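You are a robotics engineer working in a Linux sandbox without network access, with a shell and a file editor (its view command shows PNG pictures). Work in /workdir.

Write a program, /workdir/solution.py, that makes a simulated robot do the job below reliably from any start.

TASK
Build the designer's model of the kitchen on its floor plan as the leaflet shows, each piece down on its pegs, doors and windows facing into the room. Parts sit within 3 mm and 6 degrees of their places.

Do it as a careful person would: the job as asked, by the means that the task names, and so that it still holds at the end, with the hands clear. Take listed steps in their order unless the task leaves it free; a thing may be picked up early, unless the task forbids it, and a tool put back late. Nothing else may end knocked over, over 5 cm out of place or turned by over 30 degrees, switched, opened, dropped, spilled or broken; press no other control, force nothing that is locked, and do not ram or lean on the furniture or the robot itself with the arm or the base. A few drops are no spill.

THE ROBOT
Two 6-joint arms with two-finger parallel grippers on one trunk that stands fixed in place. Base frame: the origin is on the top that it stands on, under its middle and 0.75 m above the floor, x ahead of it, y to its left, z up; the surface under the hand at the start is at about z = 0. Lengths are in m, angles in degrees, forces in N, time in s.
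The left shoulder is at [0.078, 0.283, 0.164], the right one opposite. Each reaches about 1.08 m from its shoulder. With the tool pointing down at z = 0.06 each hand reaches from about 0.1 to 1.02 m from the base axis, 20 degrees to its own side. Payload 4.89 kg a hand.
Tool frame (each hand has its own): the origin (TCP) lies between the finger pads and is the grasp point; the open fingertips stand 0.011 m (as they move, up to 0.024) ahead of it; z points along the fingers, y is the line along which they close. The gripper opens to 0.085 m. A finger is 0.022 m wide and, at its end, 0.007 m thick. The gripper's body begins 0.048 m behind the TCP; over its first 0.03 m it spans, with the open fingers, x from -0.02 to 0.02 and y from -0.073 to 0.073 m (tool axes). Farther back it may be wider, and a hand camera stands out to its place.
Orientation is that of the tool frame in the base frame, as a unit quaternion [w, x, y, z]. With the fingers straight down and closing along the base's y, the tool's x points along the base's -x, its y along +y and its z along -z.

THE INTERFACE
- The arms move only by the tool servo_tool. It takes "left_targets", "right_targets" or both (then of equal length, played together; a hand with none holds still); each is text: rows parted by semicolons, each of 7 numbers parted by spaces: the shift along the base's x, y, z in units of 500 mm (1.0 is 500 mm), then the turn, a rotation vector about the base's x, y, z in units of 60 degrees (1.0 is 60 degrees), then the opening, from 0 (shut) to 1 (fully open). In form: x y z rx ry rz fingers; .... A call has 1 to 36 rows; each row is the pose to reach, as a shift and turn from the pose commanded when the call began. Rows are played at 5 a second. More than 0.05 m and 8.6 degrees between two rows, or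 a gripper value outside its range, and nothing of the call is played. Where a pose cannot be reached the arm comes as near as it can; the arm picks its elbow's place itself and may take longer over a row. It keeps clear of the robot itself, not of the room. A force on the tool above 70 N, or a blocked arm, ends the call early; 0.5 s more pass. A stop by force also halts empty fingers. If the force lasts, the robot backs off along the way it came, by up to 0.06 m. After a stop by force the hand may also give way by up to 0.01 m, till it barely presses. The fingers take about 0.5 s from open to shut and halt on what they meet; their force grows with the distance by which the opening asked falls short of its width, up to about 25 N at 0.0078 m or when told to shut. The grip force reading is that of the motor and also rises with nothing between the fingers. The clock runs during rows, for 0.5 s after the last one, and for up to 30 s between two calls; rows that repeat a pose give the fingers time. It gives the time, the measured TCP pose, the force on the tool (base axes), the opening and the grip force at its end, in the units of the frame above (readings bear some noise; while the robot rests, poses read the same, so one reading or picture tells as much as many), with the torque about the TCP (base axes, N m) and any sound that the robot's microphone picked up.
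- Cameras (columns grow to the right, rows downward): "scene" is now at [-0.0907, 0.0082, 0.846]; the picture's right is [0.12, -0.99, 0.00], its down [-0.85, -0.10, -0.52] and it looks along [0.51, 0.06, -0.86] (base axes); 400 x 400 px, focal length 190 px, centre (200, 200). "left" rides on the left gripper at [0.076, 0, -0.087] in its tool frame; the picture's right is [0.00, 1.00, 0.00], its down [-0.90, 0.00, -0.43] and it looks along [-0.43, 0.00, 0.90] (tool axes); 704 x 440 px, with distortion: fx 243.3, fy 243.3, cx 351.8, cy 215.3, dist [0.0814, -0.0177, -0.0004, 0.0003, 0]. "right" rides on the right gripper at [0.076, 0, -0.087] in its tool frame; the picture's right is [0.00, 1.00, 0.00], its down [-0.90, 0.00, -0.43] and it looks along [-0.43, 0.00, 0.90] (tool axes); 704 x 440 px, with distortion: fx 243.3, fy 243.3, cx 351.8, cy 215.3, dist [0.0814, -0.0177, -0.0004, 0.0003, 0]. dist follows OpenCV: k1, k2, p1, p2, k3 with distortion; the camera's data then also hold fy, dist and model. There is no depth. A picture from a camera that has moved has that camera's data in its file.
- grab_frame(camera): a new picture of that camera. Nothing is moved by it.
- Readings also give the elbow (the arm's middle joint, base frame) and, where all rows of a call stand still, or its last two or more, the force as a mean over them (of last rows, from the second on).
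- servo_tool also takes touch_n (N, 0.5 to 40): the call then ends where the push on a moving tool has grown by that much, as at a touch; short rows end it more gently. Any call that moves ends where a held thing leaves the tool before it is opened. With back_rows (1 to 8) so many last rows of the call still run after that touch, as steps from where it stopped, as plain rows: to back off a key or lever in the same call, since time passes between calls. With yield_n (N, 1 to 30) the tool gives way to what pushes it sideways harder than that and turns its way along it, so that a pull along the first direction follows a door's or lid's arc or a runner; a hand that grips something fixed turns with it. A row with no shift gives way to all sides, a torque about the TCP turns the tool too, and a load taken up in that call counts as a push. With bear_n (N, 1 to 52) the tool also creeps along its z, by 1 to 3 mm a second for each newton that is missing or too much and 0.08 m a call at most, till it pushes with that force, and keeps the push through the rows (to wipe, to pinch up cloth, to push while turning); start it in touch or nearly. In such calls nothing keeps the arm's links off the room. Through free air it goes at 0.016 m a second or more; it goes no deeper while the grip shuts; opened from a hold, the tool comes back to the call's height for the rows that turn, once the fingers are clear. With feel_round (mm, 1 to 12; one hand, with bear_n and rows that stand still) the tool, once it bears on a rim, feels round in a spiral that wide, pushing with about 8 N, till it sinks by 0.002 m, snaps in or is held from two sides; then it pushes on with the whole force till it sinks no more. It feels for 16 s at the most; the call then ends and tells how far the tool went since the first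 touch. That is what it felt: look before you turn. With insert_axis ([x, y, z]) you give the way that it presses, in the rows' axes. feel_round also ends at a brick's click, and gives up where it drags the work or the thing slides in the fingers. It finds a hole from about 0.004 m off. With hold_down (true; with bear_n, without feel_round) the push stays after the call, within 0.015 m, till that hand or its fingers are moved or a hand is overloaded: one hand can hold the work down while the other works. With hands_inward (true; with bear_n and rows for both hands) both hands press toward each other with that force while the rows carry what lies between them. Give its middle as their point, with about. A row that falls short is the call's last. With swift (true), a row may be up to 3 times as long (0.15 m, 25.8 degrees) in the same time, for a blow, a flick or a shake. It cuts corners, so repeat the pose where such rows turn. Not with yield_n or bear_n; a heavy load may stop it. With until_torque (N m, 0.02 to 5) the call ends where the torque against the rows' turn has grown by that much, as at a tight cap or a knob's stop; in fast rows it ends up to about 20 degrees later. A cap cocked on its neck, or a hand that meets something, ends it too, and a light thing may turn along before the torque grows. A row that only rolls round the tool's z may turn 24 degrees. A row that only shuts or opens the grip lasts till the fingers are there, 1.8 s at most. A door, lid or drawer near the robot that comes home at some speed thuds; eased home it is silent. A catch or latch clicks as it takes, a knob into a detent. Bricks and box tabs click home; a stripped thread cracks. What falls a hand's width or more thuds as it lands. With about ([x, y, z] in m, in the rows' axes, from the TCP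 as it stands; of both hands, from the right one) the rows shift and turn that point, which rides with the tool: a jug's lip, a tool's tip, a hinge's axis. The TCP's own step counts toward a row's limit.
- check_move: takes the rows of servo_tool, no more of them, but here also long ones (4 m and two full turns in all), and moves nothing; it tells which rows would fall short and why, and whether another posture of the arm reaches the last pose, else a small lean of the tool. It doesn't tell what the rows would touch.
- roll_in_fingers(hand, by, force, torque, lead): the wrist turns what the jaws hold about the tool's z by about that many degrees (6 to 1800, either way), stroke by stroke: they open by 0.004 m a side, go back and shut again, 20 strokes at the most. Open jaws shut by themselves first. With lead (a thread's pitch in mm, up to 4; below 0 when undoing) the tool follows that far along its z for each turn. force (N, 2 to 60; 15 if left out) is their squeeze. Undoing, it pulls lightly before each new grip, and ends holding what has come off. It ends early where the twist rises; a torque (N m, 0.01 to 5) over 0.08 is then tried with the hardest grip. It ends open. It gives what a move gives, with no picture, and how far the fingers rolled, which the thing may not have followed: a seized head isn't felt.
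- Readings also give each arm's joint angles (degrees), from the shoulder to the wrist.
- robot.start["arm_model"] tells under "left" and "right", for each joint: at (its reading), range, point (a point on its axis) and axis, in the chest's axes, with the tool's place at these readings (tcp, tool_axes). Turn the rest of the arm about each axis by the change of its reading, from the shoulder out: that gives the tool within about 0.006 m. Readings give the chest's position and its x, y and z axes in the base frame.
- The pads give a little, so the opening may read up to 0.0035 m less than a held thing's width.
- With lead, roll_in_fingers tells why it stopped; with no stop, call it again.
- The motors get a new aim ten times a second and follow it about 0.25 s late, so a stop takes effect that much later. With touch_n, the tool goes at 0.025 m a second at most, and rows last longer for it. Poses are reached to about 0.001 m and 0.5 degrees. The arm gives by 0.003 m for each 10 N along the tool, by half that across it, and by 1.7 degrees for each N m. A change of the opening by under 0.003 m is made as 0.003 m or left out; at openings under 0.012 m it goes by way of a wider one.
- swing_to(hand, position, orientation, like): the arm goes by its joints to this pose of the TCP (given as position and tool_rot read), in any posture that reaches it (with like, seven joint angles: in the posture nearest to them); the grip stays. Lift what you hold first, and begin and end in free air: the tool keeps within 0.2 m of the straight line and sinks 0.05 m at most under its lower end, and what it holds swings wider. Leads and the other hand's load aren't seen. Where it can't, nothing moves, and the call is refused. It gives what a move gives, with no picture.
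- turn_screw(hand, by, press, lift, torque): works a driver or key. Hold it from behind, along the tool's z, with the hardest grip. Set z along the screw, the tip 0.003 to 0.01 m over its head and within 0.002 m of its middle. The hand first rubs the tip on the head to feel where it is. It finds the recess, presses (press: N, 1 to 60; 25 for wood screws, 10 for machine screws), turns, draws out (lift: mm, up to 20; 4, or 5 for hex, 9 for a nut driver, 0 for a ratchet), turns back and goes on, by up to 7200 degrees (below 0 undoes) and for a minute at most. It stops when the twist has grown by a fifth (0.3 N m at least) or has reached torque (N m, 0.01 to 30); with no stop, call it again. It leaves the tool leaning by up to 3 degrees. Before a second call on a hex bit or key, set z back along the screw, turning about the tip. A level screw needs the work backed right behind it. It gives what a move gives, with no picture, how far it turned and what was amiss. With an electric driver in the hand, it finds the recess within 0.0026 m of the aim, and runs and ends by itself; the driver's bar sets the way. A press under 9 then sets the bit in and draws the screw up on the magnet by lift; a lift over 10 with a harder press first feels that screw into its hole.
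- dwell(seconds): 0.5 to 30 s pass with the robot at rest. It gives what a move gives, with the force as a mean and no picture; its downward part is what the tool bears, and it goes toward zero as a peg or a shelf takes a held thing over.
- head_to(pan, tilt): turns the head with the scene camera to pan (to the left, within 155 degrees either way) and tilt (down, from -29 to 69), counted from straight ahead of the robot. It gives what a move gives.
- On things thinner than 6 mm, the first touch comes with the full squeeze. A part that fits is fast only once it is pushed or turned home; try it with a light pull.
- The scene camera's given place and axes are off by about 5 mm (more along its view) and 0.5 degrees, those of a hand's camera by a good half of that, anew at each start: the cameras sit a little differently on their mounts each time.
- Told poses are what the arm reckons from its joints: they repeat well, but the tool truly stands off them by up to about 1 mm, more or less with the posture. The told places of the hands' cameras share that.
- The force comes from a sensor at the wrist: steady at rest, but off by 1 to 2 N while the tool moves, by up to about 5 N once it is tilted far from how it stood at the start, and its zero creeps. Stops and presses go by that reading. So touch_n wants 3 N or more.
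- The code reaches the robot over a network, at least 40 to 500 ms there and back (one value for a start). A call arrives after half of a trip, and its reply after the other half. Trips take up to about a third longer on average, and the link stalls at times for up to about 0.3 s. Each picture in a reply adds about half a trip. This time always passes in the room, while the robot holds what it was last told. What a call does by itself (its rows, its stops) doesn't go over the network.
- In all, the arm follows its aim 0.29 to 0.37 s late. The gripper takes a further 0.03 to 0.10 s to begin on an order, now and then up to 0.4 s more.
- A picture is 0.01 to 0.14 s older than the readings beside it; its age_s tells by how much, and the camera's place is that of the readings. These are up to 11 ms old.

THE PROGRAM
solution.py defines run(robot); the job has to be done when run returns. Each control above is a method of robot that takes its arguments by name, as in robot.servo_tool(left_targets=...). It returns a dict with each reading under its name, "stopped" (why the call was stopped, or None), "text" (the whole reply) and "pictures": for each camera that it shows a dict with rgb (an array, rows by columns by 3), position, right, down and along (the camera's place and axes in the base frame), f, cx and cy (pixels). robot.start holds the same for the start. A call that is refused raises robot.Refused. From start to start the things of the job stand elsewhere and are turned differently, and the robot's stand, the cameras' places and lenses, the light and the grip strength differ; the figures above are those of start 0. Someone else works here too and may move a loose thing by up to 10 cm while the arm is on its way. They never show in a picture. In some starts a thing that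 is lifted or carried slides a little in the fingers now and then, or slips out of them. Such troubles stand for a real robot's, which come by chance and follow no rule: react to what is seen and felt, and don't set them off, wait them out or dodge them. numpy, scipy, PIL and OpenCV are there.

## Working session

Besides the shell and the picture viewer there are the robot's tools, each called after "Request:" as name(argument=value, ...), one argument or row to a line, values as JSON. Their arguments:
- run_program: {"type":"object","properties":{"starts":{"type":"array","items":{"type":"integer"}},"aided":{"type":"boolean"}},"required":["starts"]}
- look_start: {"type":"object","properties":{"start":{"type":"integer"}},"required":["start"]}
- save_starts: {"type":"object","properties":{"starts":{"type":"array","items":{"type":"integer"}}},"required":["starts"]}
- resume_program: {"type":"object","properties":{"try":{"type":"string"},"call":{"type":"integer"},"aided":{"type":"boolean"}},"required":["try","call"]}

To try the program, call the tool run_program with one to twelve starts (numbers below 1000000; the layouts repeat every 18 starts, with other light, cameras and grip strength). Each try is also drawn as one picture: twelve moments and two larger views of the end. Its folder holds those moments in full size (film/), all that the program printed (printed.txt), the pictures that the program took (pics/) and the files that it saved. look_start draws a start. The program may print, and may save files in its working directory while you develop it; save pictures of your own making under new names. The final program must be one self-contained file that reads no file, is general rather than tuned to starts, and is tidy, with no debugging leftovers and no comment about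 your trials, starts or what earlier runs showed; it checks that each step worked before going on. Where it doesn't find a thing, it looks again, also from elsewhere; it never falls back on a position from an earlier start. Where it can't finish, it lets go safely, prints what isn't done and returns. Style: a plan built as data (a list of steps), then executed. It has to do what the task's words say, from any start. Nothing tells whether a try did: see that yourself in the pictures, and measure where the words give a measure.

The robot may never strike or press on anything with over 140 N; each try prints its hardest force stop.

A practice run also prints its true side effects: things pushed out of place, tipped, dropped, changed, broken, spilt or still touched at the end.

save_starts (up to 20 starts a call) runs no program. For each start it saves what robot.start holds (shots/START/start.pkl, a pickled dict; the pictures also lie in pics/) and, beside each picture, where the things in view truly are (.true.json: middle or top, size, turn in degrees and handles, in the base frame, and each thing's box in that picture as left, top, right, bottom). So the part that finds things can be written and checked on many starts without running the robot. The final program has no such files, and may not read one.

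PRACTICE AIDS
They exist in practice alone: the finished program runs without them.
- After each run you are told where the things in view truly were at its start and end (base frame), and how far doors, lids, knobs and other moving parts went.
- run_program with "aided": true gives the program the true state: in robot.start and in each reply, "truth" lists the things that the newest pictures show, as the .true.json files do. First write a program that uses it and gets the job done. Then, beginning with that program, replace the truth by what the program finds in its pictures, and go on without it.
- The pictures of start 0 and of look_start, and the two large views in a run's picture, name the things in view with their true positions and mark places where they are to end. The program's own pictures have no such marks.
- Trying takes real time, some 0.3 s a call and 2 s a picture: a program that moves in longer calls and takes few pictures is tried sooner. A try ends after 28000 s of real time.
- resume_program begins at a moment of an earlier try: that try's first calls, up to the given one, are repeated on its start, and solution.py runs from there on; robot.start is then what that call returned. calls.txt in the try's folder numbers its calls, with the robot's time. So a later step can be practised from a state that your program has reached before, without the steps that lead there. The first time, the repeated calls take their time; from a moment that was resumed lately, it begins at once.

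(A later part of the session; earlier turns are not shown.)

```bash
cd /workdir; cat dev/m_base.py dev/m_grip.py; ls runs | tail -30
```

```text
import collections
import contextlib
import functools
import heapq
import itertools
from dataclasses import dataclass, field, replace

import cv2
import numpy as np
from scipy import ndimage
from scipy.spatial.transform import Rotation

# ----------------------------------------------------------------------------
# Geometry.  A pose is a 4 x 4 matrix; lengths are in m and angles in degrees.
# ----------------------------------------------------------------------------

MM = 0.001
X, Y, Z = np.eye(3)


def turn(rotvec):
    return Rotation.from_rotvec(np.radians(rotvec)).as_matrix()


def rotvec_of(matrix):
    return np.degrees(Rotation.from_matrix(matrix[:3, :3]).as_rotvec())


def pose(position=(0, 0, 0), axes=np.eye(3)):
    result = np.eye(4)
    result[:3, :3], result[:3, 3] = axes, position
    return result


def flat_pose(x, y, z, yaw):
    return pose((x, y, z), turn(yaw * Z))


def inv(frame):
    return pose(-frame[:3, :3].T @ frame[:3, 3], frame[:3, :3].T)


def apply(frame, points):
    return np.asarray(points) @ frame[:3, :3].T + frame[:3, 3]


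def shifted(frame, shift):
    return pose(frame[:3, 3] + shift, frame[:3, :3])


def yaw_of(frame):
    return np.degrees(np.arctan2(frame[1, 0], frame[0, 0]))


def wrap(angle):
    return (angle + 180) % 360 - 180


def unit(vectors):
    return vectors / np.maximum(np.linalg.norm(vectors, axis=-1, keepdims=True), 1e-12)


def cross(a, b):
    return np.array([a[1] * b[2] - a[2] * b[1], a[2] * b[0] - a[0] * b[2], a[0] * b[1] - a[1] * b[0]])


def spaced(start, end, step):
    """Points from start to end, at most a step apart."""
    way = np.subtract(end, start)
    count = max(int(np.ceil(np.sqrt(way @ way) / step)), 1)
    return start + np.arange(count + 1)[:, None] / count * way


# ----------------------------------------------------------------------------
# Grips
# ----------------------------------------------------------------------------

WIDEST_GRIP = 0.0795
DEPTHS = np.array([0.5, 1.7, 2.8, 4, 5.4, 6.5, 8.3, 10, 12.5, 15, 18, 21, 25, 30]) * MM
LEANS = (0, 12, -12, 22, -22, 33, -33, 45, -45, 57, -57)
PAD = np.array([(x, 0, -back) for x in range(-10, 11, 2) for back in range(1, 37, 2)]) * MM
# How far the open pads stand off the piece, how far the fingers keep from other things, and the cost of that.
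SPACINGS = ((8 * MM, 6 * MM, 0.0), (5 * MM, 4 * MM, 0.15), (3 * MM, 2.5 * MM, 0.4))
# How far the hand keeps from the robot itself, which may refuse the smaller gaps, and the cost of that.
SELF_GAPS = ((9 * MM, 0.0), (SELF_GAP, 0.3), (0.0, 1.0), (-3 * MM, 1.5))
LEAST_GAP, USUAL_SLIDE, MOST_LEAN = 1.5 * MM, 7 * MM, 61
SHOVE, SHOVE_START = 60 * MM, 17 * MM


@dataclass(eq=False)
class Grip:
    """A way to hold a piece, in the piece's frame."""
    tool: np.ndarray
    width: float
    contact: np.ndarray      # the middle of the area that the pads touch
    spread: float            # that area's mean radius
    shallow: float           # how much less of a slide it would stand than the deepest grip

    def merit(self, kind, frames):
        """How good the grip is for a piece that is taken and put down in these poses."""
        leans = np.degrees(np.arccos(np.clip([-frame[2, :3] @ self.tool[:3, 2] for frame in frames], -1, 1)))
        lever = max(np.linalg.norm(frame[:2, :3] @ (self.contact - kind.middle)) for frame in frames)
        strain = 8 * kind.half.prod() * lever / self.spread / 0.003
        merit = 1 - self.shallow - strain - min(lever, 0.03) / 0.04 - ((leans / 30) ** 2).sum() / 8
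        return merit if leans.max() < MOST_LEAN else -np.inf


@functools.lru_cache(maxsize=None)
def grips_for(kind, up):
    """The grips across a piece that rests with this axis of its own pointing up."""
    up, grips = np.array(up, float), []
    lows, highs = kind.blocks.middles - kind.blocks.halves, kind.blocks.middles + kind.blocks.halves
    for closing in (*np.eye(3), *-np.eye(3)):
        if closing @ up or 2 * abs(closing @ kind.half) > WIDEST_GRIP:
            continue
        side, axis = np.cross(closing, up), np.abs(closing).argmax()
        reach, height = abs(side @ kind.half), 2 * abs(up @ kind.half)
        offsets = [0] if kind.round and up[2] else np.arange(-(reach // 0.005), reach // 0.005 + 1) * 0.005
        for lean, offset, depth in itertools.product(LEANS, offsets, DEPTHS):
            if depth + 11 * MM * abs(np.sin(np.radians(lean))) > height - LEAST_GAP:
                continue
            along = turn(lean * closing) @ -up
            tips = pose(kind.middle + (height / 2 - depth) * up + offset * side,
                        np.column_stack([np.cross(closing, along), closing, along]))
            points = apply(tips, PAD)
            over = np.delete((points[:, None] > lows) & (points[:, None] < highs), axis, axis=2).all(2)
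            if not over.any():
                continue
            low, high = lows[over.any(0), axis].min(), highs[over.any(0), axis].max()
            touched = points[(over & (lows[:, axis] < low + MM)).any(1) & (over & (highs[:, axis] > high - MM)).any(1)]
            if len(touched) >= 15:
                tips[axis, 3] = (low + high) / 2
                shallow = 2 * (np.exp(-depth / USUAL_SLIDE) - np.exp((LEAST_GAP - height) / USUAL_SLIDE))
                grips.append(Grip(tips @ pose(-fingertip_reach(high - low) * Z), high - low, touched.mean(0),
                                  np.sqrt(touched.var(0).sum()), shallow))
    return grips


def corner_grips(kind):
    """Grips on two opposite edges of a small piece that stands: just good enough to move it to a better place."""
    width, depth, height = kind.size
    blade = Kind(kind.name, (np.hypot(width, depth), 10, height), ())
    diagonals = [flat_pose(0, 0, 0, np.degrees(np.arctan2(side * depth, width))) for side in (1, -1)]
    return [replace(grip, tool=diagonal @ grip.tool, contact=apply(diagonal, grip.contact))
            for diagonal in diagonals for grip in grips_for(blade, tuple(Z)) if grip.width > 11 * MM]


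@dataclass(eq=False)
class Transfer:
    """How a piece gets to a goal: the arm, its grip and openings, and where the other arm waits."""
    arm: Arm
    grip: Grip
    turn: np.ndarray         # which of the piece's equal poses the grip counts from
    goal: np.ndarray
    opening: float
    release: float
    park: np.ndarray

    def tool_at(self, piece):
        return piece.pose @ self.turn @ self.grip.tool


def hand_fits(tool, widths, things):
    """Whether the hand has room at a pose with its fingers at these widths, and on the way straight up."""
    return (all(hand_at(tool, width).gap(things, LEAST_GAP) >= LEAST_GAP for width in widths)
            and all(hand_at(shifted(tool, rise * Z), max(widths)).gap(things, LEAST_GAP) >= LEAST_GAP
                    for rise in np.arange(0.015, 0.15, 0.015)))


def is_shunned(arm, tool, shunned):
    return any(arm is former and np.allclose(tool, spoilt, atol=reach) for former, spoilt, reach in shunned)


def transfers(piece, grips, goals, arms, may_park, things, focus, shunned):
    """The ways to move a piece to one of the goals, which differ only in place and yaw; the best first.

    Of equal ways, that one comes first which ends with the hand's camera nearest to the focus.
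    """
    kind, goals, options = piece.kind, np.array(goals), []
    turns = [flat_pose(0, 0, 0, yaw) for yaw in (range(0, 180, 30) if kind.round and piece.up[2] else (0,))]
    frames = [*piece.pose @ turns, *goals]
    around = {margin: things.widened(margin - LEAST_GAP) + BOUNDS for _, margin, _ in SPACINGS}
    for grip in grips:
        offsets = np.linalg.norm((goals @ grip.tool @ np.r_[CAMERA_AT, 1])[:, :2] - focus[:2], axis=1)
        merit = grip.merit(kind, (piece.pose, goals[0])) - 0.1 * offsets.min()
        choices = tuple(np.argsort(offsets)[:24])
        for index, arm, (standoff, margin, cost), (self_gap, risk) in itertools.product(range(len(turns)), arms, SPACINGS, SELF_GAPS):
            if merit > -2.5 and grip.width + 2 * standoff <= FULL_OPENING + MM:
                options.append((merit - cost - risk - 0.3 * (arm.shoulder[1] * piece.middle[1] < 0), grip, index, arm,
                                min(grip.width + 2 * standoff, FULL_OPENING), margin, self_gap, choices))

    @functools.lru_cache(maxsize=None)
    def roomy_goals(grip, release, choices):
        if hand_at(grip.tool, grip.width)[2:].gap(kind.solid, 2 * MM) < 2 * MM:
            return []
        return [k for k in choices if hand_fits(goals[k] @ grip.tool, (grip.width, release), around[SPACINGS[-1][1]])]

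    @functools.lru_cache(maxsize=None)
    def own_gap(arm, grip, index, opening, number):
        """The robot's least gap to itself where it grips the piece at one of the frames, if it gets there."""
        park, tool = arm.other.parks[number], frames[index] @ grip.tool
        laden = Room(arm, things, park, kind.solid.at(inv(grip.tool)), opening, SELF_GAPS[-1][0])
        rising = [shifted(tool, rise * Z) for rise in (0, 0.035, 0.07)]
        if all(map(laden.reaches, rising)):
            return min(gap for at in rising for gap in laden.own_gaps(at, arm.posture(at)))
        return -np.inf

    @functools.lru_cache(maxsize=None)
    def roomy_start(grip, index, opening, margin):
        tool, blocks = frames[index] @ grip.tool, kind.blocks.at(frames[index])
        return (hand_fits(tool, (grip.width, opening), around[margin])
                and all(hand_at(shifted(tool, rise * Z), opening).gap(blocks) > MM for rise in np.arange(0.005, 0.04, 0.005)))

    for _, grip, index, arm, opening, margin, self_gap, choices in sorted(options, key=lambda option: -option[0]):
        tool, release = frames[index] @ grip.tool, min(opening, grip.width + 8 * MM)
        if (not (roomy_start(grip, index, opening, margin) and roomy_goals(grip, release, choices))
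                or arm.posture(tool).slack < 0 or is_shunned(arm, tool, shunned)):
            continue
        for k, number in itertools.product(roomy_goals(grip, release, choices), range(len(PARKS))):
            if (own_gap(arm, grip, index, opening, number) > self_gap
                    and own_gap(arm, grip, len(turns) + k, release, number) > max(self_gap, SELF_GAP) and may_park(arm, number)):
                yield Transfer(arm, grip, turns[index], goals[k], opening, release, arm.other.parks[number])
                break


def shoves(piece, things, roominess):
    """The tool poses from which shut fingers can slide a piece to a roomier place, each with its shift; the best first."""
    kind, hand, options = piece.kind, hand_at(pose(), 0), []
    leans = [0 * X] + [size * turn(bearing * Z) @ X for size in (15, 30, 42) for bearing in range(0, 360, 45)]
    for yaw, normal in itertools.product((0, 30, 60) if kind.round and piece.up[2] else (0,), (*np.eye(3), *-np.eye(3))):
        frame, side = piece.pose @ flat_pose(0, 0, 0, yaw), np.cross(normal, piece.up)
        way = -unit(frame[:3, :3] @ normal * [1, 1, 0])
        slides = [piece.solid.at(pose(part * SHOVE * way)) for part in (0.3, 0.6, 1)]
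        gain = roominess(slides[-1]) - roominess(piece.solid)
        if not normal @ piece.up and gain > 0 and all(solid.gap(things) > -MM for solid in slides):
            for offset, roll, lean in itertools.product((0, -0.7, 0.7), range(0, 360, 90), leans):
                tool = tool_pose((0, 0, 0), np.degrees(np.arctan2(way[1], way[0])) + roll, lean)
                spot = apply(frame, kind.middle + (normal + offset * side) * kind.half) - SHOVE_START * way
                spot -= fingertip_reach(0) * tool[:3, 2]
                spot[2] = piece.solid.corners()[..., 2].min() + 2 * LEAST_GAP - hand[:2].at(tool).corners()[..., 2].min()
                options.append((gain * (1 - abs(offset)) * (1 - np.linalg.norm(lean) / 90), shifted(tool, spot), way))
    for _, tool, way in sorted(options, key=lambda option: -option[0]):
        if (LEAST_GAP < hand[:2].at(tool).gap(piece.solid) < hand[4:].at(tool).gap(piece.solid)
                and hand_fits(tool, (0,), things + piece.solid)
                and all(hand_fits(shifted(tool, part * SHOVE * way), (0,), things) for part in (0.5, 1))):
            yield tool, SHOVE * way


def tips_toward_upright(piece):
    """The attitudes that one tip of the hand can give a lying piece, those nearest to upright first."""
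    def tippable(up, new_up):
        return not up @ new_up and 2 * abs(np.cross(up, new_up) @ piece.kind.half) <= WIDEST_GRIP

    ups = [up for up in (Z, X, -X, Y, -Y) if tippable(piece.up, up) and (up[2] or piece.up[2] or not piece.kind.round)]
    ups.sort(key=lambda up: (not up[2], not tippable(up, Z), abs(up @ piece.kind.half)))
    return [turn(90 * np.cross(up, Z)) for up in ups]
034_start20
034_start23
034_start26
034_start27
035_start27
036_start20
037_start108
037_start109
037_start111
037_start116
037_start119
037_start120
038_start200
038_start202
038_start203
038_start204
039_start205
039_start207
039_start208
039_start211
039_start212
039_start213
040_start214
040_start215
040_start217
040_start219
040_start225
040_start231
041_start16
042_start16
```

```bash
cd /workdir; cat dev/m_hand.py
```

```text
# ----------------------------------------------------------------------------
# Taking pieces and putting them down
# ----------------------------------------------------------------------------

LAST_LOOK, FIRST_LIFT, OVER_PEGS = 55 * MM, 12 * MM, 8 * MM
FIRM_SQUEEZE, WEAK_LEVER, CLEAR_ODDS = 27.5, 62 * MM, 12
# The heights over its place at which a load must meet less than one force, and by which it must meet the other.
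FREE_HEIGHTS, BLOCKED = np.array([4.6, 3.6, 2.5]) * MM, 3.3
HOME_HEIGHTS, BORNE = np.array([-1.2, -2.4, -3.6]) * MM, 1.6
# Where the pushes aim beside the place, in mm; before each group the load is looked at anew from higher up.
NUDGES = (((0, 0), (0, 0), (1.1, 0), (-1.1, 0), (0, 1.1), (0, -1.1)),
          ((0, 0), (1.2, 1.2), (-1.2, -1.2), (1.2, -1.2), (-1.2, 1.2)),
          ((0, 0), (2.4, 0), (-2.4, 0), (0, 2.4), (0, -2.4)))


@dataclass(eq=False)
class Load:
    """A piece in a hand."""
    piece: Piece
    transfer: Transfer
    hold: np.ndarray         # the piece's pose in the tool's frame
    faced: bool = False      # whether it has been seen to be held the right way round

    @property
    def across(self):
        """The axis of the piece along which the fingers close."""
        return np.eye(3)[np.abs(self.hold[1, :3]).argmax()]

    def fit(self, views, tool, others):
        """Fit the piece as it was held, unless the views show it clearly better slid or tipped in the fingers."""
        kind, grip, loose = self.piece.kind, self.transfer.grip, np.r_[1 - self.across, self.across] > 0
        gripped, pads = tool @ inv(grip.tool) @ pose(grip.contact), hand_at(tool, grip.width)[:2]
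        change = pose(-grip.contact) @ grip.tool @ self.hold @ pose(grip.contact)

        def fit_from(slide, doubt, radii):
            start = nudged(gripped, loose * slide) @ pose(-grip.contact)
            doubts = np.where(loose, doubt, np.repeat([0.7, 0.4], 3)) * np.repeat([MM, 1], 3)
            return fit_pose(kind.outline, views, start, doubts, radii, others, grip.contact)

        held = np.r_[change[:3, 3], rotvec_of(change)]
        steps = np.diag(np.repeat([5 * MM, 6], 3))[loose]
        sags = np.outer(np.arange(0, 31, 5) * MM, np.r_[-gripped[2, :3], 0, 0, 0])
        swings = np.outer(range(-60, 61, 8), steps[-1] / 6)
        best = fit_from(held, 1.5, (3, 2, 1.5, 1.5))
        for good, starts in ((0.87, (held, *held + steps, *held - steps, *sags)),
                             (0.66, (*swings, *swings + sags[2], *2 * steps, *-2 * steps))):
            if best.even_share < good:
                rivals = [fit_from(start, 4, (7, 4, 2.5, 1.5, 1.5)) for start in starts]
                rivals = [rival for rival in rivals if rival.merit > best.merit + 0.16 / len(views)
                          and rival.odds > best.odds + CLEAR_ODDS and pads.gap(kind.blocks.at(rival.pose)) < MM]
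                best = max(rivals, key=lambda rival: rival.merit, default=best)
        return best


def is_seated(kind, frame, place):
    """Whether a piece at a pose has its holes down over the pegs of a place."""
    misses = apply(frame, kind.hole_points) - apply(place, kind.hole_points)
    return np.linalg.norm(misses[:, :2], axis=1).max() < 4 * MM and np.abs(misses[:, 2]).max() < 3.3 * MM


class Handler(Finder):
    def __init__(self, robot):
        super().__init__(robot)
        self.shunned = []        # the grips that have failed: the arm, the tool's pose and how far to keep from it
        self.restaged = []       # the pieces that have been moved to a better place
        self.weak = False        # whether the grip is too weak to hold a wall by its end

    def plan(self, piece, grips, goals, focus):
        """The best transfer of a piece to one of the goals for which the arms find their ways, or None."""
        things, shunned = self.site.things(piece), list(self.shunned)
        grips = [grip for grip in grips if not self.weak or np.linalg.norm(grip.contact[:2]) < WEAK_LEVER]

        @functools.lru_cache(maxsize=None)
        def may_park(arm, number):
            return self.waiting_pose(arm, arm.other.parks[number]) is not None

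        for transfer in itertools.islice(transfers(piece, grips, goals, self.arms, may_park, things, focus, shunned), 12):
            arm, grip, tool = transfer.arm, transfer.grip, transfer.tool_at(piece)
            laden = Room(arm, things, transfer.park, piece.kind.solid.at(inv(grip.tool)), grip.width)
            laden.allow(shifted(tool, FIRST_LIFT * Z), True)
            hover = self.room(arm, transfer.park, transfer.opening).above(tool)
            if (self.gets_to(arm, hover, transfer.park, transfer.opening)
                    and laden.way(shifted(tool, FIRST_LIFT * Z), laden.above(transfer.goal @ grip.tool)) is not None):
                return transfer
            shunned.append((arm, tool, 0.02))
        return None

    def approach(self, piece, transfer):
        """Bring the open hand over a piece, and see on the way that it is still there."""
        arm, site = transfer.arm, self.site
        self.make_way(arm, transfer.park)
        arm.opening, room = transfer.opening, self.room(arm)
        hover = room.above(transfer.tool_at(piece))
        high = shifted(hover, (SAFE_HEIGHT - hover[2, 3]) * Z)
        if high[2, 3] > hover[2, 3] + 0.03 and room.passable(hover, high):
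            self.go(arm, high)
            site.note(arm.look())
            arm.move(self.room(arm).above(transfer.tool_at(piece)))
        else:
            self.go(arm, hover)
        while True:
            site.note(arm.look())
            tool = transfer.tool_at(piece)
            arm.line_up(tool, 0.2)
            if not hand_fits(tool, (transfer.grip.width, transfer.opening), site.things(piece)) or arm.falls_short(tool):
                raise Blocked(f"the fingers don't get to the {piece.kind.name}")
            if arm.aim[2, 3] < tool[2, 3] + 1.6 * LAST_LOOK:
                return
            arm.creep(shifted(tool, LAST_LOOK * Z), 0.025)

    def pick(self, piece, transfer):
        arm, grip, site = transfer.arm, transfer.grip, self.site
        try:
            self.approach(piece, transfer)
        except Blocked:
            self.shunned.append((arm, transfer.tool_at(piece), (7 + 6 * len(self.shunned)) * MM))
            raise
        tool = transfer.tool_at(piece)
        try:
            arm.creep(tool, 0.025)
            arm.set_opening(0)
            if not -4.5 * MM < arm.width - grip.width < 2 * MM:
                site.phantoms += [replace(piece)] if arm.width < 2 * MM else []
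                arm.set_opening(transfer.opening)
                raise Trouble(f"the grip on the {piece.kind.name} is amiss")
        except Trouble:
            self.shunned.append((arm, tool, 0.02))
            site.doubt(piece)
            raise
        self.weak |= arm.squeeze < FIRM_SQUEEZE
        site.take(piece)
        arm.load = Load(piece, transfer, inv(grip.tool))
        arm.move(shifted(arm.aim, FIRST_LIFT * Z), 0.1)
        if not piece.kind.racked:
            self.draw_inland(arm)

    def station(self, arm, goal):
        """A tool pose that holds the load near its goal, yet well clear of all things."""
        room, tool = self.room(arm), goal @ inv(arm.load.hold)
        asides = sorted(itertools.product((0, -9 * MM, 9 * MM), repeat=2), key=np.linalg.norm)
        for rise, (x, y) in itertools.product(np.arange(16 * MM, 0.2, 4 * MM), asides):
            trial = shifted(tool, self.site.floor[:3, :3] @ (x, y, rise))
            if room.clear(trial, 4 * MM, 9 * MM):
                return trial
        raise Trouble(f"there is no room for the {arm.load.piece.kind.name}")

    def watch(self, arm, goal, earlier):
        """Bring the other hand's camera to where it sees the load, best broadside, away from the eyes of earlier looks.

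        Returns whether it got there.
        """
        other, load, home = arm.other, arm.load, goal @ inv(arm.load.hold)
        rooms = [self.room(other, tool) for tool in (home, shifted(arm.aim, 0.04 * Z))]
        distances = np.array([0.13, 0.17, 0.22, 0.28]) + load.piece.kind.half.max() / 2
        blockers = self.site.sights() + arm.body(home)[0]
        for normal, eyes in (load.across, earlier), (np.cross(load.across, Z), [*earlier, apply(home, CAMERA_AT)]):
            points, normals = face_points(load.piece.kind, shifted(goal, OVER_PEGS * Z), (normal, -normal))
            vantages = self.room(other).vantages(points, normals, blockers, distances, eyes, squareness=3)
            for tool in itertools.islice((tool for tool in vantages if all(room.clear(tool) for room in rooms)), 12):
                if self.way(other, tool) is not None:
                    self.go(other, tool)
                    earlier.append(apply(tool, CAMERA_AT))
                    return True
        return False

    def sight_load(self, arm, watched):
        """Where the load is beside the model, by its hand's camera and, if watched, by the other's."""
        load, kind, site, views = arm.load, arm.load.piece.kind, self.site, [arm.look()]
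        tool = site.register(views[0], arm.cargo.at(arm.tool), True) @ arm.tool
        if watched:
            views.append(arm.other.look())
            site.register(views[-1], arm.cargo.at(arm.tool), False)
        fit = load.fit(views, tool, site.sights())
        if fit.count > 25 and fit.even_share < 0.5:
            raise Trouble(f"the {kind.name} doesn't show in the hand")
        load.hold, shown = inv(tool) @ fit.pose, Piece(kind, fit.pose)
        if np.linalg.norm(rotvec_of(load.transfer.grip.tool @ load.hold)) > MOST_TIP:
            self.weak |= kind.racked
            raise Trouble(f"the {kind.name} has tipped in the fingers")
        if not load.faced:
            face_piece(shown, views, site.sights())
            load.faced = shown.faced
        if shown.faced and shown.pose[:3, 0] @ fit.pose[:3, 0] < 0:
            load.piece.faced = False
            raise Trouble(f"the {kind.name} seems to be held the wrong way round")
        return fit.pose

    def push(self, arm, home):
        """Push the load down, feeling the way; returns whether it went over the pegs and is borne below them."""
        free = arm.force[2]

        def force_at(height):
            end = shifted(home, height * Z)
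            if arm.play(arm.between(arm.aim, end, MM, 1) + [end] * 2):
                raise Trouble(f"the {arm.side} arm was stopped over the pegs")
            return arm.force[2] - free

        return (all(force_at(height) < BLOCKED for height in FREE_HEIGHTS)
                and any(force_at(height) > BORNE for height in HOME_HEIGHTS))

    def seat(self, arm, step):
        """Bring the load over its pegs and push it down on them."""
        site, kind, watched, eyes = self.site, step.kind, False, []
        place = step.pose @ flat_pose(0, 0, 0, 30 * round(yaw_of(inv(site.floor) @ arm.load.transfer.goal) / 30))

        def home(nudge=(0, 0)):
            seen = self.sight_load(arm, watched)
            if any(step.rests_on(suspect) for suspect in site.suspects):
                raise Trouble(f"what the {kind.name} goes on seems to have moved")
            return site.floor @ pose(np.r_[nudge, 0] * MM) @ place @ inv(seen) @ arm.tool

        for nudges in NUDGES:
            self.rise(arm)
            station = self.station(arm, site.floor @ place)
            self.go(arm, self.room(arm).above(station))
            watched = self.watch(arm, site.floor @ place, eyes) or watched
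            if arm.aim[2, 3] > station[2, 3] + 0.02:
                self.sight_load(arm, watched)
                station = self.station(arm, site.floor @ place)
                arm.line_up(station, 0.2)
                arm.creep(station, 0.025)
            over = shifted(home(), OVER_PEGS * Z)
            arm.line_up(over, 0.1)
            if arm.play(arm.between(arm.aim, over, 3 * MM, 1) + [over], touch_n=TOUCH):
                continue
            for nudge in nudges:
                end = home(nudge)
                arm.line_up(end, 0.05)
                if self.push(arm, end) and is_seated(kind, self.sight_load(arm, watched), site.floor @ place):
                    return
                arm.move(shifted(end, (OVER_PEGS + MM) * Z), 0.1)
        raise Trouble(f"the {kind.name} doesn't go on its pegs")

    def let_go(self, arm):
        load, arm.load = arm.load, None
        arm.set_opening(load.transfer.release)

    def glance_at_load(self, arm):
        arm.load.hold = inv(arm.tool) @ arm.load.fit([arm.look()], arm.tool, self.site.sights()).pose

    def set_down(self, arm, goal):
        """Put the load down on the bare table."""
        piece = arm.load.piece
        self.go(arm, self.station(arm, shifted(goal, 15 * MM * Z)))
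        self.glance_at_load(arm)
        tool = goal @ inv(arm.load.hold)
        arm.line_up(tool, 0.2)
        arm.play(arm.between(arm.aim, shifted(tool, -6 * MM * Z), 1.5 * MM, 1), touch_n=3)
        self.let_go(arm)
        piece.pose, piece.level, piece.faced = goal, True, piece.faced and not piece.tumbled
        self.site.doubt(piece)
        self.rise(arm)

    def put_aside(self, arm):
        """Put the load down on a bare place, with the same side up."""
        load, site = arm.load, self.site
        self.glance_at_load(arm)
        self.rise(arm)
        held = Piece(load.piece.kind, arm.tool @ load.hold)
        widths, room = (arm.width, load.transfer.release), self.room(arm)
        for rise, goal in itertools.product((6 * MM, 25 * MM), site.resting_places(held, held.attitude)):
            tool = shifted(goal @ inv(load.hold), rise * Z)
            if hand_fits(tool, widths, room.things) and room.reaches(tool, SPARE_GAP) and self.way(arm, room.above(tool)) is not None:
                return self.set_down(arm, goal)
        raise Trouble(f"there is no place to put the {held.kind.name}")

    def plan_rest(self, piece, attitudes, grips):
        """The best transfer of a piece to a bare place, in the first of some attitudes that allows one; or None."""
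        places = (self.site.resting_places(piece, attitude) for attitude in attitudes)
        return next(filter(None, (self.plan(piece, grips, goals, goals[0][:3, 3]) for goals in places if goals)), None)

    def restagings(self, piece):
        """The transfers, or None for each that fails, that bring a piece to a bare place and nearer to upright."""
        grips = grips_for(piece.kind, tuple(piece.up))
        if piece.up[2] > 0:
            yield self.plan_rest(piece, [np.eye(3)], grips)
            yield self.plan_rest(piece, [np.eye(3)], corner_grips(piece.kind))
            return
        yield self.plan_rest(piece, tips_toward_upright(piece), grips)
        for goal in self.site.resting_places(piece, piece.attitude)[::-5]:
            if self.plan_rest(replace(piece, pose=goal), tips_toward_upright(piece)[:1], grips):
                yield self.plan(piece, grips, [goal], goal[:3, 3])
        yield self.plan_rest(piece, [piece.attitude], grips)

    def restage(self, piece):
        """Move a piece to where it can be taken better; returns whether that could be done."""
        transfer = next(filter(None, self.restagings(piece)), None)
        if transfer:
            self.pick(piece, transfer)
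            self.set_down(transfer.arm, transfer.goal)
        return transfer is not None

    def plan_shove(self, piece):
        """The arm that can slide a piece away from other things and the arms' feet, with its park, pose and shift; or None."""
        things = self.site.things(piece)

        def roominess(solid):
            feet = solid.distances([arm.shoulder * [1, 1, 0] for arm in self.arms]).min()
            outland = np.linalg.norm(self.site.way_inland(solid.middles[0]))
            return min(feet, SHOULDER_SWEEP) + solid.gap(things, 0.025) - outland / 2

        for (tool, shift), arm in itertools.product(shoves(piece, things + BOUNDS, roominess), self.arms):
            poses = [shifted(tool, part * shift + rise * Z) for part in (0, 0.5, 1) for rise in (0, 0.05)]
            for park in () if is_shunned(arm, tool, self.shunned) else arm.other.parks:
                room = Room(arm, things, park, Boxes(), 0)
                if all(map(room.reaches, poses)) and self.gets_to(arm, self.room(arm, park).above(tool), park):
                    return arm, park, tool, shift
        return None

    def shove(self, piece):
        """Slide a piece that can't be gripped to a roomier place; returns whether that could be done."""
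        shove = self.plan_shove(piece)
        if shove:
            arm, park, tool, shift = shove
            self.shunned.append((arm, tool, 0.02))
            self.make_way(arm, park)
            arm.set_opening(0)
            self.go(arm, self.room(arm).above(tool))
            self.site.note(arm.look())
            self.site.doubt(piece)
            arm.creep(tool, 0.025)
            arm.move(shifted(tool, shift), 0.1, touch_n=2 * TOUCH)
            arm.move(shifted(tool, 0.9 * shift), 0.1)
            piece.pose = shifted(piece.pose, 0.87 * shift)
            self.rise(arm)
        return shove is not None
```

```bash
cd /workdir; cat dev/m_work.py dev/m_arm.py; cat dev/z11.py dev/z9.py dev/x_log.py dev/fin.py
```

```text
# ----------------------------------------------------------------------------
# Carrying out the plan
# ----------------------------------------------------------------------------

TRIES, GOOD_GRIP = 20, 0.55


class Builder(Handler):
    def mend(self):
        """After a trouble: note what has dropped, empty the hands, lift them clear and find what has moved."""
        site = self.site
        for arm in self.arms:
            if arm.dropped:
                piece = Piece(arm.load.piece.kind, arm.tool @ arm.load.hold, tumbled=True)
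                arm.load = None
                site.lose(piece)
            self.rise(arm)
        if self.holder:
            self.send_off(self.holder)
            self.put_aside(self.holder)
        if site.floor_lost:
            site.find_floor(self.look_over_plate())
        self.check([])
        if site.lost or not site.searched:
            self.find_pieces()

    @property
    def holder(self):
        return next((arm for arm in self.arms if arm.load), None)

    def plan_step(self, piece, step):
        """The best transfer of an upright piece to a step's place, or None; and the merit of its grip.

        A plain wall keeps that side toward the plate's middle which it has so on its strip, if it can.
        """
        grips, focus = grips_for(step.kind, tuple(Z)), self.site.floor[:3, 3]
        goals = [self.site.floor @ step.pose @ flat_pose(0, 0, 0, yaw) for yaw in step.kind.free_turns]
        inward = [goal for goal in goals if apply(inv(goal), focus)[1] * apply(inv(piece.pose), focus)[1] > 0]
        transfer = self.plan(piece, grips, inward, focus) if piece.rack and len(goals) > 1 else None
        transfer = transfer or self.plan(piece, grips, goals, focus)
        return transfer, transfer.grip.merit(step.kind, (piece.pose, transfer.goal)) if transfer else -np.inf

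    def fetch(self, step):
        """Take the piece for a step, or first move it to where it can be gripped better, or another off the plate."""
        site, kind = self.site, step.kind
        for _ in range(2):
            if kind not in [piece.kind for piece in site.loose] or not all(piece.sure for piece in site.loose):
                self.find_pieces(kind)
        pieces = [piece for piece in site.loose if piece.kind is kind or site.on_plate(piece.middle)]
        if not any(piece.kind is kind for piece in pieces):
            raise GivingUp(f"the {kind.name} can't be found")
        piece = min(pieces, key=lambda piece: (piece.kind is kind, np.linalg.norm(piece.middle - site.floor[:3, 3])))
        self.face(piece)
        transfer, merit = self.plan_step(piece, step) if piece.kind is kind and piece.up[2] > 0 else (None, 0)
        if transfer and (kind.racked or piece in self.restaged or piece.faced and (
                merit > GOOD_GRIP or merit > self.plan_step(Piece(kind, transfer.goal), step)[1] - 0.2)):
            self.pick(piece, transfer)
        elif self.restage(piece):
            self.restaged.append(piece)
        elif transfer:
            self.pick(piece, transfer)
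        elif not self.shove(piece):
            self.shunned = []
            site.doubt(piece)
            raise Trouble(f"the {piece.kind.name} can't be taken")

    def stands(self, step, views):
        """Whether a step's piece is down on its pegs, as far as views, and more of them if need be, can tell."""
        site, kind, views = self.site, step.kind, list(views)
        others = model_outline(tuple(done for done in site.built if done is not step)).solid.at(site.floor)
        place = site.floor @ step.pose
        points, normals = face_points(kind, place, (X, Y, Z, -X, -Y))
        for looks_left in 3, 2, 1, 0:
            fit = fit_pose(kind.outline, views, place, np.repeat([2 * MM, 1.5], 3), (5, 3, 2, 1.5), others, kind.middle)
            if fit.merit > FAINT_SHARE and is_seated(kind, fit.pose, place):
                return True
            if looks_left and self.look_at(points, normals, NEAR_LOOKS, views, others + site.leaflet):
                site.register(views[-1], Boxes(), False)
        return fit.count < 25

    def check(self, views):
        """Open the suspected steps again whose pieces have left their places; what bears a piece hasn't."""
        site = self.site
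        for step in site.built:
            site.suspects |= {step for suspect in site.suspects if step.rests_on(suspect)}
        for step in reversed(site.built):
            if step in site.suspects and not any(done.rests_on(step) for done in site.built) and not self.stands(step, views):
                print(f"The {step.kind.name} isn't down on its pegs.")
                site.built = tuple(done for done in site.built if done is not step)
                site.lose(Piece(step.kind, site.floor @ step.pose @ pose(PEG * MM * Z), tumbled=True))
                views = []
        site.suspects = set()

    def place(self, arm, step):
        """Seat the load, let go of it and see that it stays."""
        site = self.site
        self.seat(arm, step)
        self.let_go(arm)
        site.built += (step,)
        site.suspects.add(step)
        self.shunned, self.restaged, arm.barred, arm.other.barred = [], [], [], []
        self.rise(arm)
        view = arm.look()
        site.register(view, Boxes(), True)
        self.check([view])

    def inspect(self):
        """Look the whole model over."""
        site, views = self.site, self.look_over_plate()
        for view in views:
            site.register(view, Boxes(), view is views[0])
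        site.suspects = set(site.built)
        self.check(views)

    def ordered(self, plan):
        """The steps in the leaflet's order; of one number, those last whose pieces will stand in a shoulder's sweep."""
        def hinders(step):
            solid = step.kind.solid.at(self.site.floor @ step.pose)
            return solid.distances([arm.shoulder for arm in self.arms]).min() < SHOULDER_SWEEP

        return sorted(plan, key=lambda step: (step.number, hinders(step)))

    def advance(self, steps):
        """Mend what is amiss, then work on the first open step; returns whether the whole model stands."""
        self.mend()
        step = next((step for step in steps if step not in self.site.built), None)
        if step is None:
            self.inspect()
            return len(self.site.built) == len(steps)
        self.fetch(step)
        if self.holder:
            self.place(self.holder, step)
        return False

    def carry_out(self, plan):
        steps, tries = self.ordered(plan), collections.Counter()
        while tries[len(self.site.built)] < TRIES:
            tries[len(self.site.built)] += 1
            try:
                if self.advance(steps):
                    return
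            except (Trouble, self.robot.Refused) as trouble:
                print(f"Trouble: {trouble}.")
        raise GivingUp("the troubles can't be mended")

    def finish(self):
        """Put down what a hand still holds, and take both hands away."""
        for arm in self.arms:
            with contextlib.suppress(Trouble, self.robot.Refused):
                if arm.load and not arm.dropped:
                    self.put_aside(arm)
            with contextlib.suppress(Trouble, self.robot.Refused):
                if arm.load and not arm.dropped:
                    arm.play(arm.between(arm.aim, shifted(arm.aim, -arm.aim[2, 3] * Z), 3 * MM, 1), touch_n=3)
            with contextlib.suppress(Trouble, self.robot.Refused):
                if arm.load:
                    self.let_go(arm)
                self.rise(arm)
        for arm in self.arms:
            with contextlib.suppress(Trouble, self.robot.Refused):
                self.send_off(arm)


def run(robot):
    builder = Builder(robot)
    try:
        builder.survey()
        builder.carry_out(PLAN)
    except Exception as reason:
        print(f"Stopped: {reason}.")
    if builder.site:
        builder.finish()
    undone = [step.kind.name for step in PLAN if not builder.site or step not in builder.site.built]
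    print(f"Not in place: {', '.join(undone)}." if undone else "The kitchen is built.")


# ----------------------------------------------------------------------------
# An arm: its moves and its camera
# ----------------------------------------------------------------------------

ROW_SHIFT, ROW_TURN, MOST_ROWS, ROWS_A_SECOND, ROWS_TO_SHUT = 0.045, 8.0, 36, 5, 4
TOUCH, WARY_PACE = 5.0, 0.3
PARKS = ((0.44, 0.42, 0.32), (0.46, 0.3, 0.38), (0.34, 0.64, 0.3), (0.44, 0.2, 0.43))


class Trouble(Exception):
    """A step went wrong in a way that a fresh look may mend."""


class Blocked(Trouble):
    """An arm doesn't get to a pose."""


class Arm:
    def __init__(self, robot, side):
        self.robot, self.side, self.reading = robot, side, robot.start
        self.shoulder = np.add(robot.start["chest position"], robot.start["arm_model"][side]["point"][0])
        self.inward = -np.sign(self.shoulder[1])
        self.aim, self.opening = self.tool, FULL_OPENING
        self.mount = np.zeros(6)
        self.parks = [tool_pose((x, -self.inward * y, z), 0) for x, y, z in PARKS]
        self.other = self.load = None
        self.barred = []         # the poses that it has failed to get to
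        self.top_pace = 1.0      # which falls once it has run into something

    @property
    def tool(self):
        w, x, y, z = self.reading[f"{self.side}_tool_rot"]
        return pose(self.reading[f"{self.side}_position"], Rotation.from_quat([x, y, z, w]).as_matrix())

    @property
    def width(self):
        return self.reading[f"{self.side}_width"]

    @property
    def force(self):
        return np.array(self.reading[f"{self.side}_contact_force"])

    @property
    def squeeze(self):
        return self.reading[f"{self.side}_gripper_force"]

    @property
    def cargo(self):
        """The solid of what the hand holds, in the tool's frame."""
        return self.load.piece.kind.solid.at(self.load.hold) if self.load else Boxes()

    @property
    def dropped(self):
        """Whether the fingers have lost their load."""
        return self.load is not None and self.width < self.load.transfer.grip.width / 2

    def posture(self, tool):
        return Posture(self.shoulder, tool)

    def body(self, tool=None):
        """The hand and the links at a tool pose, or as they stand now."""
        tool = self.tool if tool is None else tool
        return hand_at(tool, self.width), self.posture(tool).links

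    def yaw_and_lean(self, tool):
        """A tool pose as tool_pose takes it, with the yaw counted as the wrist winds."""
        axis = np.cross(-Z, tool[:3, 2])
        lean = unit(axis) * np.degrees(np.arctan2(np.linalg.norm(axis), -tool[2, 2]))
        posture = self.posture(tool)
        about = posture.heading + posture.twist
        return about + wrap(yaw_of(turn(-lean) @ tool[:3, :3] @ DOWN) - about), lean

    def between(self, start, end, shift, angle, eased=False):
        """The poses from start to end in steps of at most that shift and angle."""
        (yaw, lean), (end_yaw, end_lean) = self.yaw_and_lean(start), self.yaw_and_lean(end)
        way = end[:3, 3] - start[:3, 3]
        swing = abs(end_yaw - yaw) + np.linalg.norm(end_lean - lean)
        count = int(np.ceil(max(np.linalg.norm(way) / shift, swing / angle, 1)))
        paces = np.r_[0.35, 0.7, np.ones(max(count - 2, 0)), 0.7, 0.35] if eased and count > 1 else np.ones(count)
        return [tool_pose(start[:3, 3] + part * way, yaw + part * (end_yaw - yaw), lean + part * (end_lean - lean))
                for part in np.cumsum(paces) / paces.sum()]

    def targets(self, poses):
        rows = [np.r_[(row[:3, 3] - self.aim[:3, 3]) / 0.5, rotvec_of(row @ inv(self.aim)) / 60,
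                      self.opening / FULL_OPENING] for row in poses]
        return {f"{self.side}_targets": "; ".join(" ".join(f"{value:.6f}" for value in row) for row in rows)}

    def falls_short(self, end):
        """Whether the robot says that it can't go straight to a pose."""
        poses = self.between(self.aim, end, ROW_SHIFT / 2, ROW_TURN)
        return "fall short" in self.robot.check_move(**self.targets(poses))["text"]

    def play(self, poses, **options):
        """Play poses as rows; returns why the robot stopped short, or None."""
        while poses:
            turns = [np.linalg.norm(rotvec_of(b @ inv(a))) for a, b in zip([self.aim] + poses, poses)]
            count = min(MOST_ROWS, np.searchsorted(np.cumsum(turns), 170))
            self.reading = self.robot.servo_tool(**self.targets(poses[:count]), **options)
            stopped = self.reading["stopped"]
            self.aim, poses = self.tool if stopped else poses[count - 1], poses[count:]
            if stopped and "left the tool" in stopped:
                self.reading = self.robot.servo_tool(**self.targets([self.aim] * ROWS_TO_SHUT))
            if self.dropped:
                raise Trouble(f"the {self.load.piece.kind.name} has left the fingers")
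            if stopped:
                return stopped
        return None

    def move(self, end, pace=1.0, **options):
        """Go straight to a pose through free air.

        The rows count from the commanded pose, which is never told: aim follows it, and is drawn
        toward the readings so that their steady offset drops out but not their scatter.
        """
        pace = min(pace, self.top_pace)
        for _ in range(2):
            poses = self.between(self.aim, end, pace * ROW_SHIFT, pace * ROW_TURN, eased=True)
            stopped = self.play(poses + [end], **options)
            if stopped:
                self.top_pace = self.other.top_pace = self.top_pace if options else WARY_PACE
                raise Blocked(f"the {self.side} arm was {stopped}")
            miss = inv(end) @ self.tool
            if np.linalg.norm(miss[:3, 3]) < 2 * MM and np.linalg.norm(rotvec_of(miss)) < 1:
                self.aim = nudged(end, 0.35 * np.r_[miss[:3, 3], rotvec_of(miss)])
                return
            self.aim = self.tool
            if np.linalg.norm(self.force) > 2 * TOUCH:
                break
        raise Blocked(f"the {self.side} arm fell short")

    def creep(self, end, speed):
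        """Go straight to a pose at a speed in m/s, and stop at a touch."""
        self.move(end, speed / ROWS_A_SECOND / ROW_SHIFT, touch_n=TOUCH)

    def line_up(self, end, pace):
        """Go over a pose without changing height."""
        self.move(shifted(end, (self.aim[2, 3] - end[2, 3]) * Z), pace)

    def set_opening(self, opening):
        self.opening = np.clip(opening, 0, FULL_OPENING)
        self.play([self.aim] * 2)

    def look(self):
        picture = self.robot.grab_frame(camera=self.side)["pictures"][self.side]
        hand, links = self.body()
        return View(picture, self.mount, [hand[:-2].grown(MM), links, *self.other.body()])
from z9 import *
def r1(v,k=1): return np.round(np.asarray(v,float),k).tolist()
for n in eval(sys.argv[1]):
    b,p,a,s,d=case(n)
    for k in range(2):
        t0=time.time(); r=b.plan_shove(p)
        print(n,p.kind.name,(p.middle-a.shoulder)[:2].round(3),r and (r[0].side,r1(r[0].yaw_and_lean(r[2])[1],0),r1(apply(inv(p.pose),r[2][:3,3]+fingertip_reach(0)*r[2][:3,2])/MM,0),r1(r[3],3)),round(time.time()-t0),flush=True)
        if not r: break
        b.shove(p); p.sure=True; t=next(filter(None,b.restagings(p)),None); print('   then',t and round(t.grip.merit(p.kind,(p.pose,t.goal)),2),round(time.time()-t0),flush=True)
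        if t: break
from dry import *
def case(n):
    rng=np.random.default_rng(n); K=[CROWN,ISLAND_TOP,BIN,CROWN,ISLAND_TOP,MICROWAVE,CROWN,ISLAND_TOP,CHEST,PANTRY][n%10]
    while True:
        s=int(rng.integers(18)); rb=Fake(); b=Dry(rb); b.s=s; b.survey(); site=b.site
        k=[st.kind for st in PLAN].index(K); site.built=tuple(PLAN[:k]); left=[st.kind for st in PLAN[k:]]
        site.loose=[p for p in site.loose if p.kind in left]; p=[p for p in site.loose if p.kind is K][0]
        a=b.arms[K is ISLAND_TOP]
        for _ in range(300):
            ang=np.radians(rng.uniform(-5,100)); r=rng.uniform(0.08,0.2)
            p.pose=flat_pose(a.shoulder[0]+r*np.cos(ang),a.shoulder[1]+a.inward*r*np.sin(ang),0,rng.uniform(-180,180))
            d=p.solid.distances(a.shoulder*[1,1,0]+0.005*Z).min()
            if 0.081+0.02*(K not in (CROWN,ISLAND_TOP))<d<0.125 and p.solid.gap(site.things(p))>0.018: return b,p,a,s,d
if __name__=='__main__':
  for n in eval(sys.argv[1]):
    b,p,a,s,d=case(n); t0=time.time(); t=next(filter(None,b.restagings(p)),None)
    print(n,s,p.kind.name,'d %.3f'%d,(p.middle-a.shoulder)[:2].round(3),round(yaw_of(p.pose)),t and (t.arm.side,round(t.grip.merit(p.kind,(p.pose,t.goal)),2)),round(time.time()-t0),flush=True)


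# ---- development log (not part of the final program) ----
import pickle, time, traceback
LOG, STATE = [], dict(pics=0, t=0.0, truth=None, b=None, step=None)
import builtins
TRACE = open('trace.txt', 'w')
def say(*a): builtins.print('%5.0f' % STATE['t'], *a, flush=True, file=TRACE)
def print(*a):
    builtins.print(*a); say(*a)
    if a[0].startswith('Stopped'): say(traceback.format_exc(-4))
def r1(v, k=1): return str(np.round(np.asarray(v, float), k).tolist()).replace(' ', '')
def slim(a): return {k: v for k, v in a.reading.items() if k not in ('pictures', 'text', 'truth', 'arm_model')}
def snap(b):
    s = b.site
    return dict(pic=STATE['pics'], t=STATE['t'], floor=s.floor, leaflet=vars(s.leaflet), racks=vars(s.bare_racks), built=[PLAN.index(st) for st in s.built],
        step=STATE['step'] and PLAN.index(STATE['step']), suspects=[PLAN.index(st) for st in s.suspects], loose=[{**vars(p), 'kind': p.kind.name} for p in s.loose], lost=[{**vars(p), 'kind': p.kind.name} for p in s.lost],
        views=[v.number for v in s.views],
        arms={a.side: dict(reading=slim(a), aim=a.aim, mount=a.mount, opening=a.opening,
            load=a.load and dict(name=a.load.piece.kind.name, hold=a.load.hold, grip=vars(a.load.transfer.grip), goal=a.load.transfer.goal, release=a.load.transfer.release)) for a in b.arms})
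class Spy:
    def __init__(s, robot): s._r = robot; s.start = robot.start; s.Refused = robot.Refused
    def __getattr__(s, name):
        f = getattr(s._r, name)
        def g(**k):
            r = f(**k); STATE['t'] = r.get('time', STATE['t'])
            if name == 'grab_frame':
                STATE['pics'] += 1; STATE['truth'] = r.get('truth')
                LOG.append(('pic', k['camera'], r.get('truth'), {a.side: (slim(a), a.mount) for a in STATE['b'].arms}))
            if (STATE['t'] > 5500 or STATE['t'] > STATE.get('progress', 0) + 1500) and name == 'grab_frame': raise SystemError('too long')
            if r.get('stopped'): say('STOPPED', r['stopped'][:120])
            t = r.get('text', '')
            for w in ('thud', 'click', 'crack', 'sound'):
                if w in t: say('SOUND', t[max(0, t.index(w) - 40):t.index(w) + 60].replace('\n', ' ')); break
            return r
        return g
def wrap_method(cls, name, before=None, after=None, log=True):
    f = getattr(cls, name)
    def g(self, *a, **k):
        b = STATE['b']
        if log and b and b.site is not None: LOG.append((name, snap(b), [getattr(x, 'side', None) or getattr(getattr(x, 'kind', None), 'name', None) or getattr(x, 'number', None) or (x if isinstance(x, (bool, np.bool_, np.ndarray)) else None) for x in a]))
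        if before: before(self, *a, **k)
        r = f(self, *a, **k)
        if after: after(self, r, *a, **k)
        return r
    setattr(cls, name, g)
_fit_pose = fit_pose
FITS = []
def fit_pose(*a, **k):
    r = _fit_pose(*a, **k); FITS.append(r); del FITS[:-60]; return r
_calibrate = calibrate
def calibrate(*a):
    r = _calibrate(*a); say('calibrate %.2f' % r.share, r1(r.mount[:3] / MM), r1(r.mount[3:], 2)); return r
def fs(f): return '%.2f/%.2f/%d' % (f.share, f.even_share, f.count)
def true_of(kind, near):
    tt = [t for t in STATE['truth'] or [] if t['name'].endswith(kind.name)]
    return min(tt, key=lambda t: np.linalg.norm(t['centre'][:2] - near[:2])) if tt else None
def terr(kind, frame):
    c = apply(frame, (kind.solid.corners().reshape(-1, 3).max(0) + kind.solid.corners().reshape(-1, 3).min(0)) / 2); t = true_of(kind, c)
    return t and r1((t['centre'] - c) / MM) + ' %.0f' % wrap(t['yaw'] - yaw_of(frame))
def _looked(a, v): v.number = STATE['pics'] - 1
def _pick(b, p, t):
    g = t.grip
    say('PICK', p.kind.name, t.arm.side, r1(p.middle, 2), 'w%.0f o%.0f' % (g.width / MM, t.opening / MM), 'contact', r1(g.contact / MM, 0), 'lean %.0f' % np.linalg.norm(t.arm.yaw_and_lean(t.tool_at(p))[1]), 'merit %.2f' % g.merit(p.kind, (p.pose, t.goal)))
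def _approached(b, r, p, t): say('  over %.2f' % p.share, 'true-est', terr(p.kind, p.pose))
def _picked(b, r, p, t):
    a = t.arm; LOG.append(('lifted', snap(b), [a.side]))
def slid_by(a, hold):
    g = a.load.transfer.grip; sl = pose(-g.contact) @ g.tool @ hold @ pose(g.contact)
    return r1(sl[:3, 3] / MM) + r1(rotvec_of(sl))
def off(frame, place):
    d = inv(place) @ frame
    return r1(d[:3, 3] / MM) + r1(rotvec_of(d @ flat_pose(0, 0, 0, -30 * round(yaw_of(d) / 30))))
def _sight(b, *a): FITS.clear()
def _sighted(b, seen, a, w, e=None):
    fit = [f for f in FITS if f.pose is seen][0]
    k = a.load.piece.kind; n = 2 if w else 1
    say('  sight' + '+' * bool(e) + '*' * bool(w), ' '.join('%.2f' % f.share for f in FITS[:n]), fs(FITS[n]), *(['SLID', fs(fit)] if fit is not FITS[n] else []), 'at', off(fit.pose, b.site.floor @ STATE['step'].pose),
        'slid', slid_by(a, a.load.hold), 'true', terr(k, a.tool @ inv(a.load.transfer.grip.tool)))
def _push(b, a, home): STATE['f'] = a.force; STATE['pushing'] = []
def _played(a, r, *x, **k):
    if STATE.get('pushing') is not None: STATE['pushing'].append(r1(a.force - STATE['f']) + ' %.1f' % ((a.tool[2, 3] - a.aim[2, 3]) / MM))
def _pushed(b, r, a, home): say('  push', r, *STATE['pushing']); STATE['pushing'] = None
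def _stands(b, *a): STATE['n'] = STATE['pics']
def _stood(b, r, st, v):
    f = FITS[-1]
    if len(v) < 2 or not r or f.merit < 0.7: say('  stands', st.kind.name, r, fs(f), off(f.pose, b.site.floor @ st.pose), 'looks', STATE['pics'] - STATE['n'], 'true', terr(st.kind, b.site.floor @ st.pose))
def _surveyed(b, r): say('survey', r1(b.site.floor[:2, 3], 3), r1(yaw_of(b.site.floor)), 'missing', [k.name for k in b.site.missing()], [(p.kind.name[:5], int(p.share * 100)) for p in b.site.loose if not p.sure])
def _detected(s, r, span, lying):
    if lying: say('detect', r1(span, 2), 'missing', [k.name for k in s.missing()], [(p.kind.name[:5], int(p.share * 100), r1(p.middle, 3), r1(p.up, 0)) for p in s.loose[-2:] + s.doubtful[:2]])
def _examine(b, p): STATE['was'] = p.share
def _examined(b, r, p): say('examine', p.kind.name, p.sure, '%.2f -> %.2f' % (STATE['was'], p.share), r1(p.middle, 2), 'true-est', terr(p.kind, p.pose))
def _face(b, p): STATE['n'] = STATE['pics']
def _faced(b, r, p):
    if STATE['pics'] > STATE['n']: say('face', p.kind.name, p.faced, 'looks', STATE['pics'] - STATE['n'])
wrap_method(Arm, 'look', None, _looked, False)
wrap_method(Arm, 'play', None, _played, False)
wrap_method(Site, 'detect', None, _detected)
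wrap_method(Site, 'note')
wrap_method(Builder, 'approach', None, _approached)
wrap_method(Builder, 'pick', _pick, _picked)
wrap_method(Builder, 'plan')
wrap_method(Builder, 'sight_load', _sight, _sighted)
wrap_method(Builder, 'push', _push, _pushed)
wrap_method(Builder, 'stands', _stands, _stood)
wrap_method(Builder, 'survey', lambda b: STATE.update(b=b), _surveyed)
wrap_method(Builder, 'examine', _examine, _examined)
wrap_method(Builder, 'face', _face, _faced)
wrap_method(Builder, 'mend')
wrap_method(Builder, 'set_down', lambda b, a, g: say('  set down', r1(g[:3, 3], 2)))
wrap_method(Builder, 'watch', None, lambda b, r, a, g, e: r or say('  watch', r))
def _fetch(b, st):
    if len(b.site.built) > STATE.get('most', -1): STATE.update(most=len(b.site.built), progress=STATE['t'])
    STATE['step'] = st; pickle.dump(LOG, open('log.pkl', 'wb'))
wrap_method(Builder, 'fetch', _fetch, None, False)
wrap_method(Builder, 'put_aside')
wrap_method(Builder, 'check', lambda b, v: (len(b.site.suspects) > len(v) and len(v) < 2) and say('  suspects', [s.kind.name for s in b.site.suspects]), None, False)
_run = run
def run(robot):
    t0 = time.process_time()
    try:
        _run(Spy(robot))
    except Exception:
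        print(traceback.format_exc())
    finally:
        pickle.dump(LOG, open('log.pkl', 'wb')); say('end cpu', round(time.process_time() - t0), 'pics', STATE['pics'])
import sys,glob,os
sys.path.insert(0,'/workdir/dev')
from util import *
ims=[]
for d in sys.argv[1:]:
    fs=sorted([f for f in glob.glob(d+'/pics/*.png')],key=lambda f:int(os.path.basename(f).split('_')[0]))
    c=[]
    for f in fs[-7:]:
        p=load(f); 
        if p['position'][2]>0.2: c.append(p)
    for p in c[-3:]:
        u=proj(p,[(0.36,0.04,0.06)])[0]; x=int(np.clip(u[0]-220,0,704-440)); im=gam(p['rgb'][:400,x:x+440],0.75).copy()
        cv2.putText(im,d.split('start')[1],(5,20),0,0.7,(255,255,0),2); ims.append(im)
sheet(ims,'/workdir/o.png',6 if len(ims)>12 else 3 if len(ims)<7 else 6,0.75)
```

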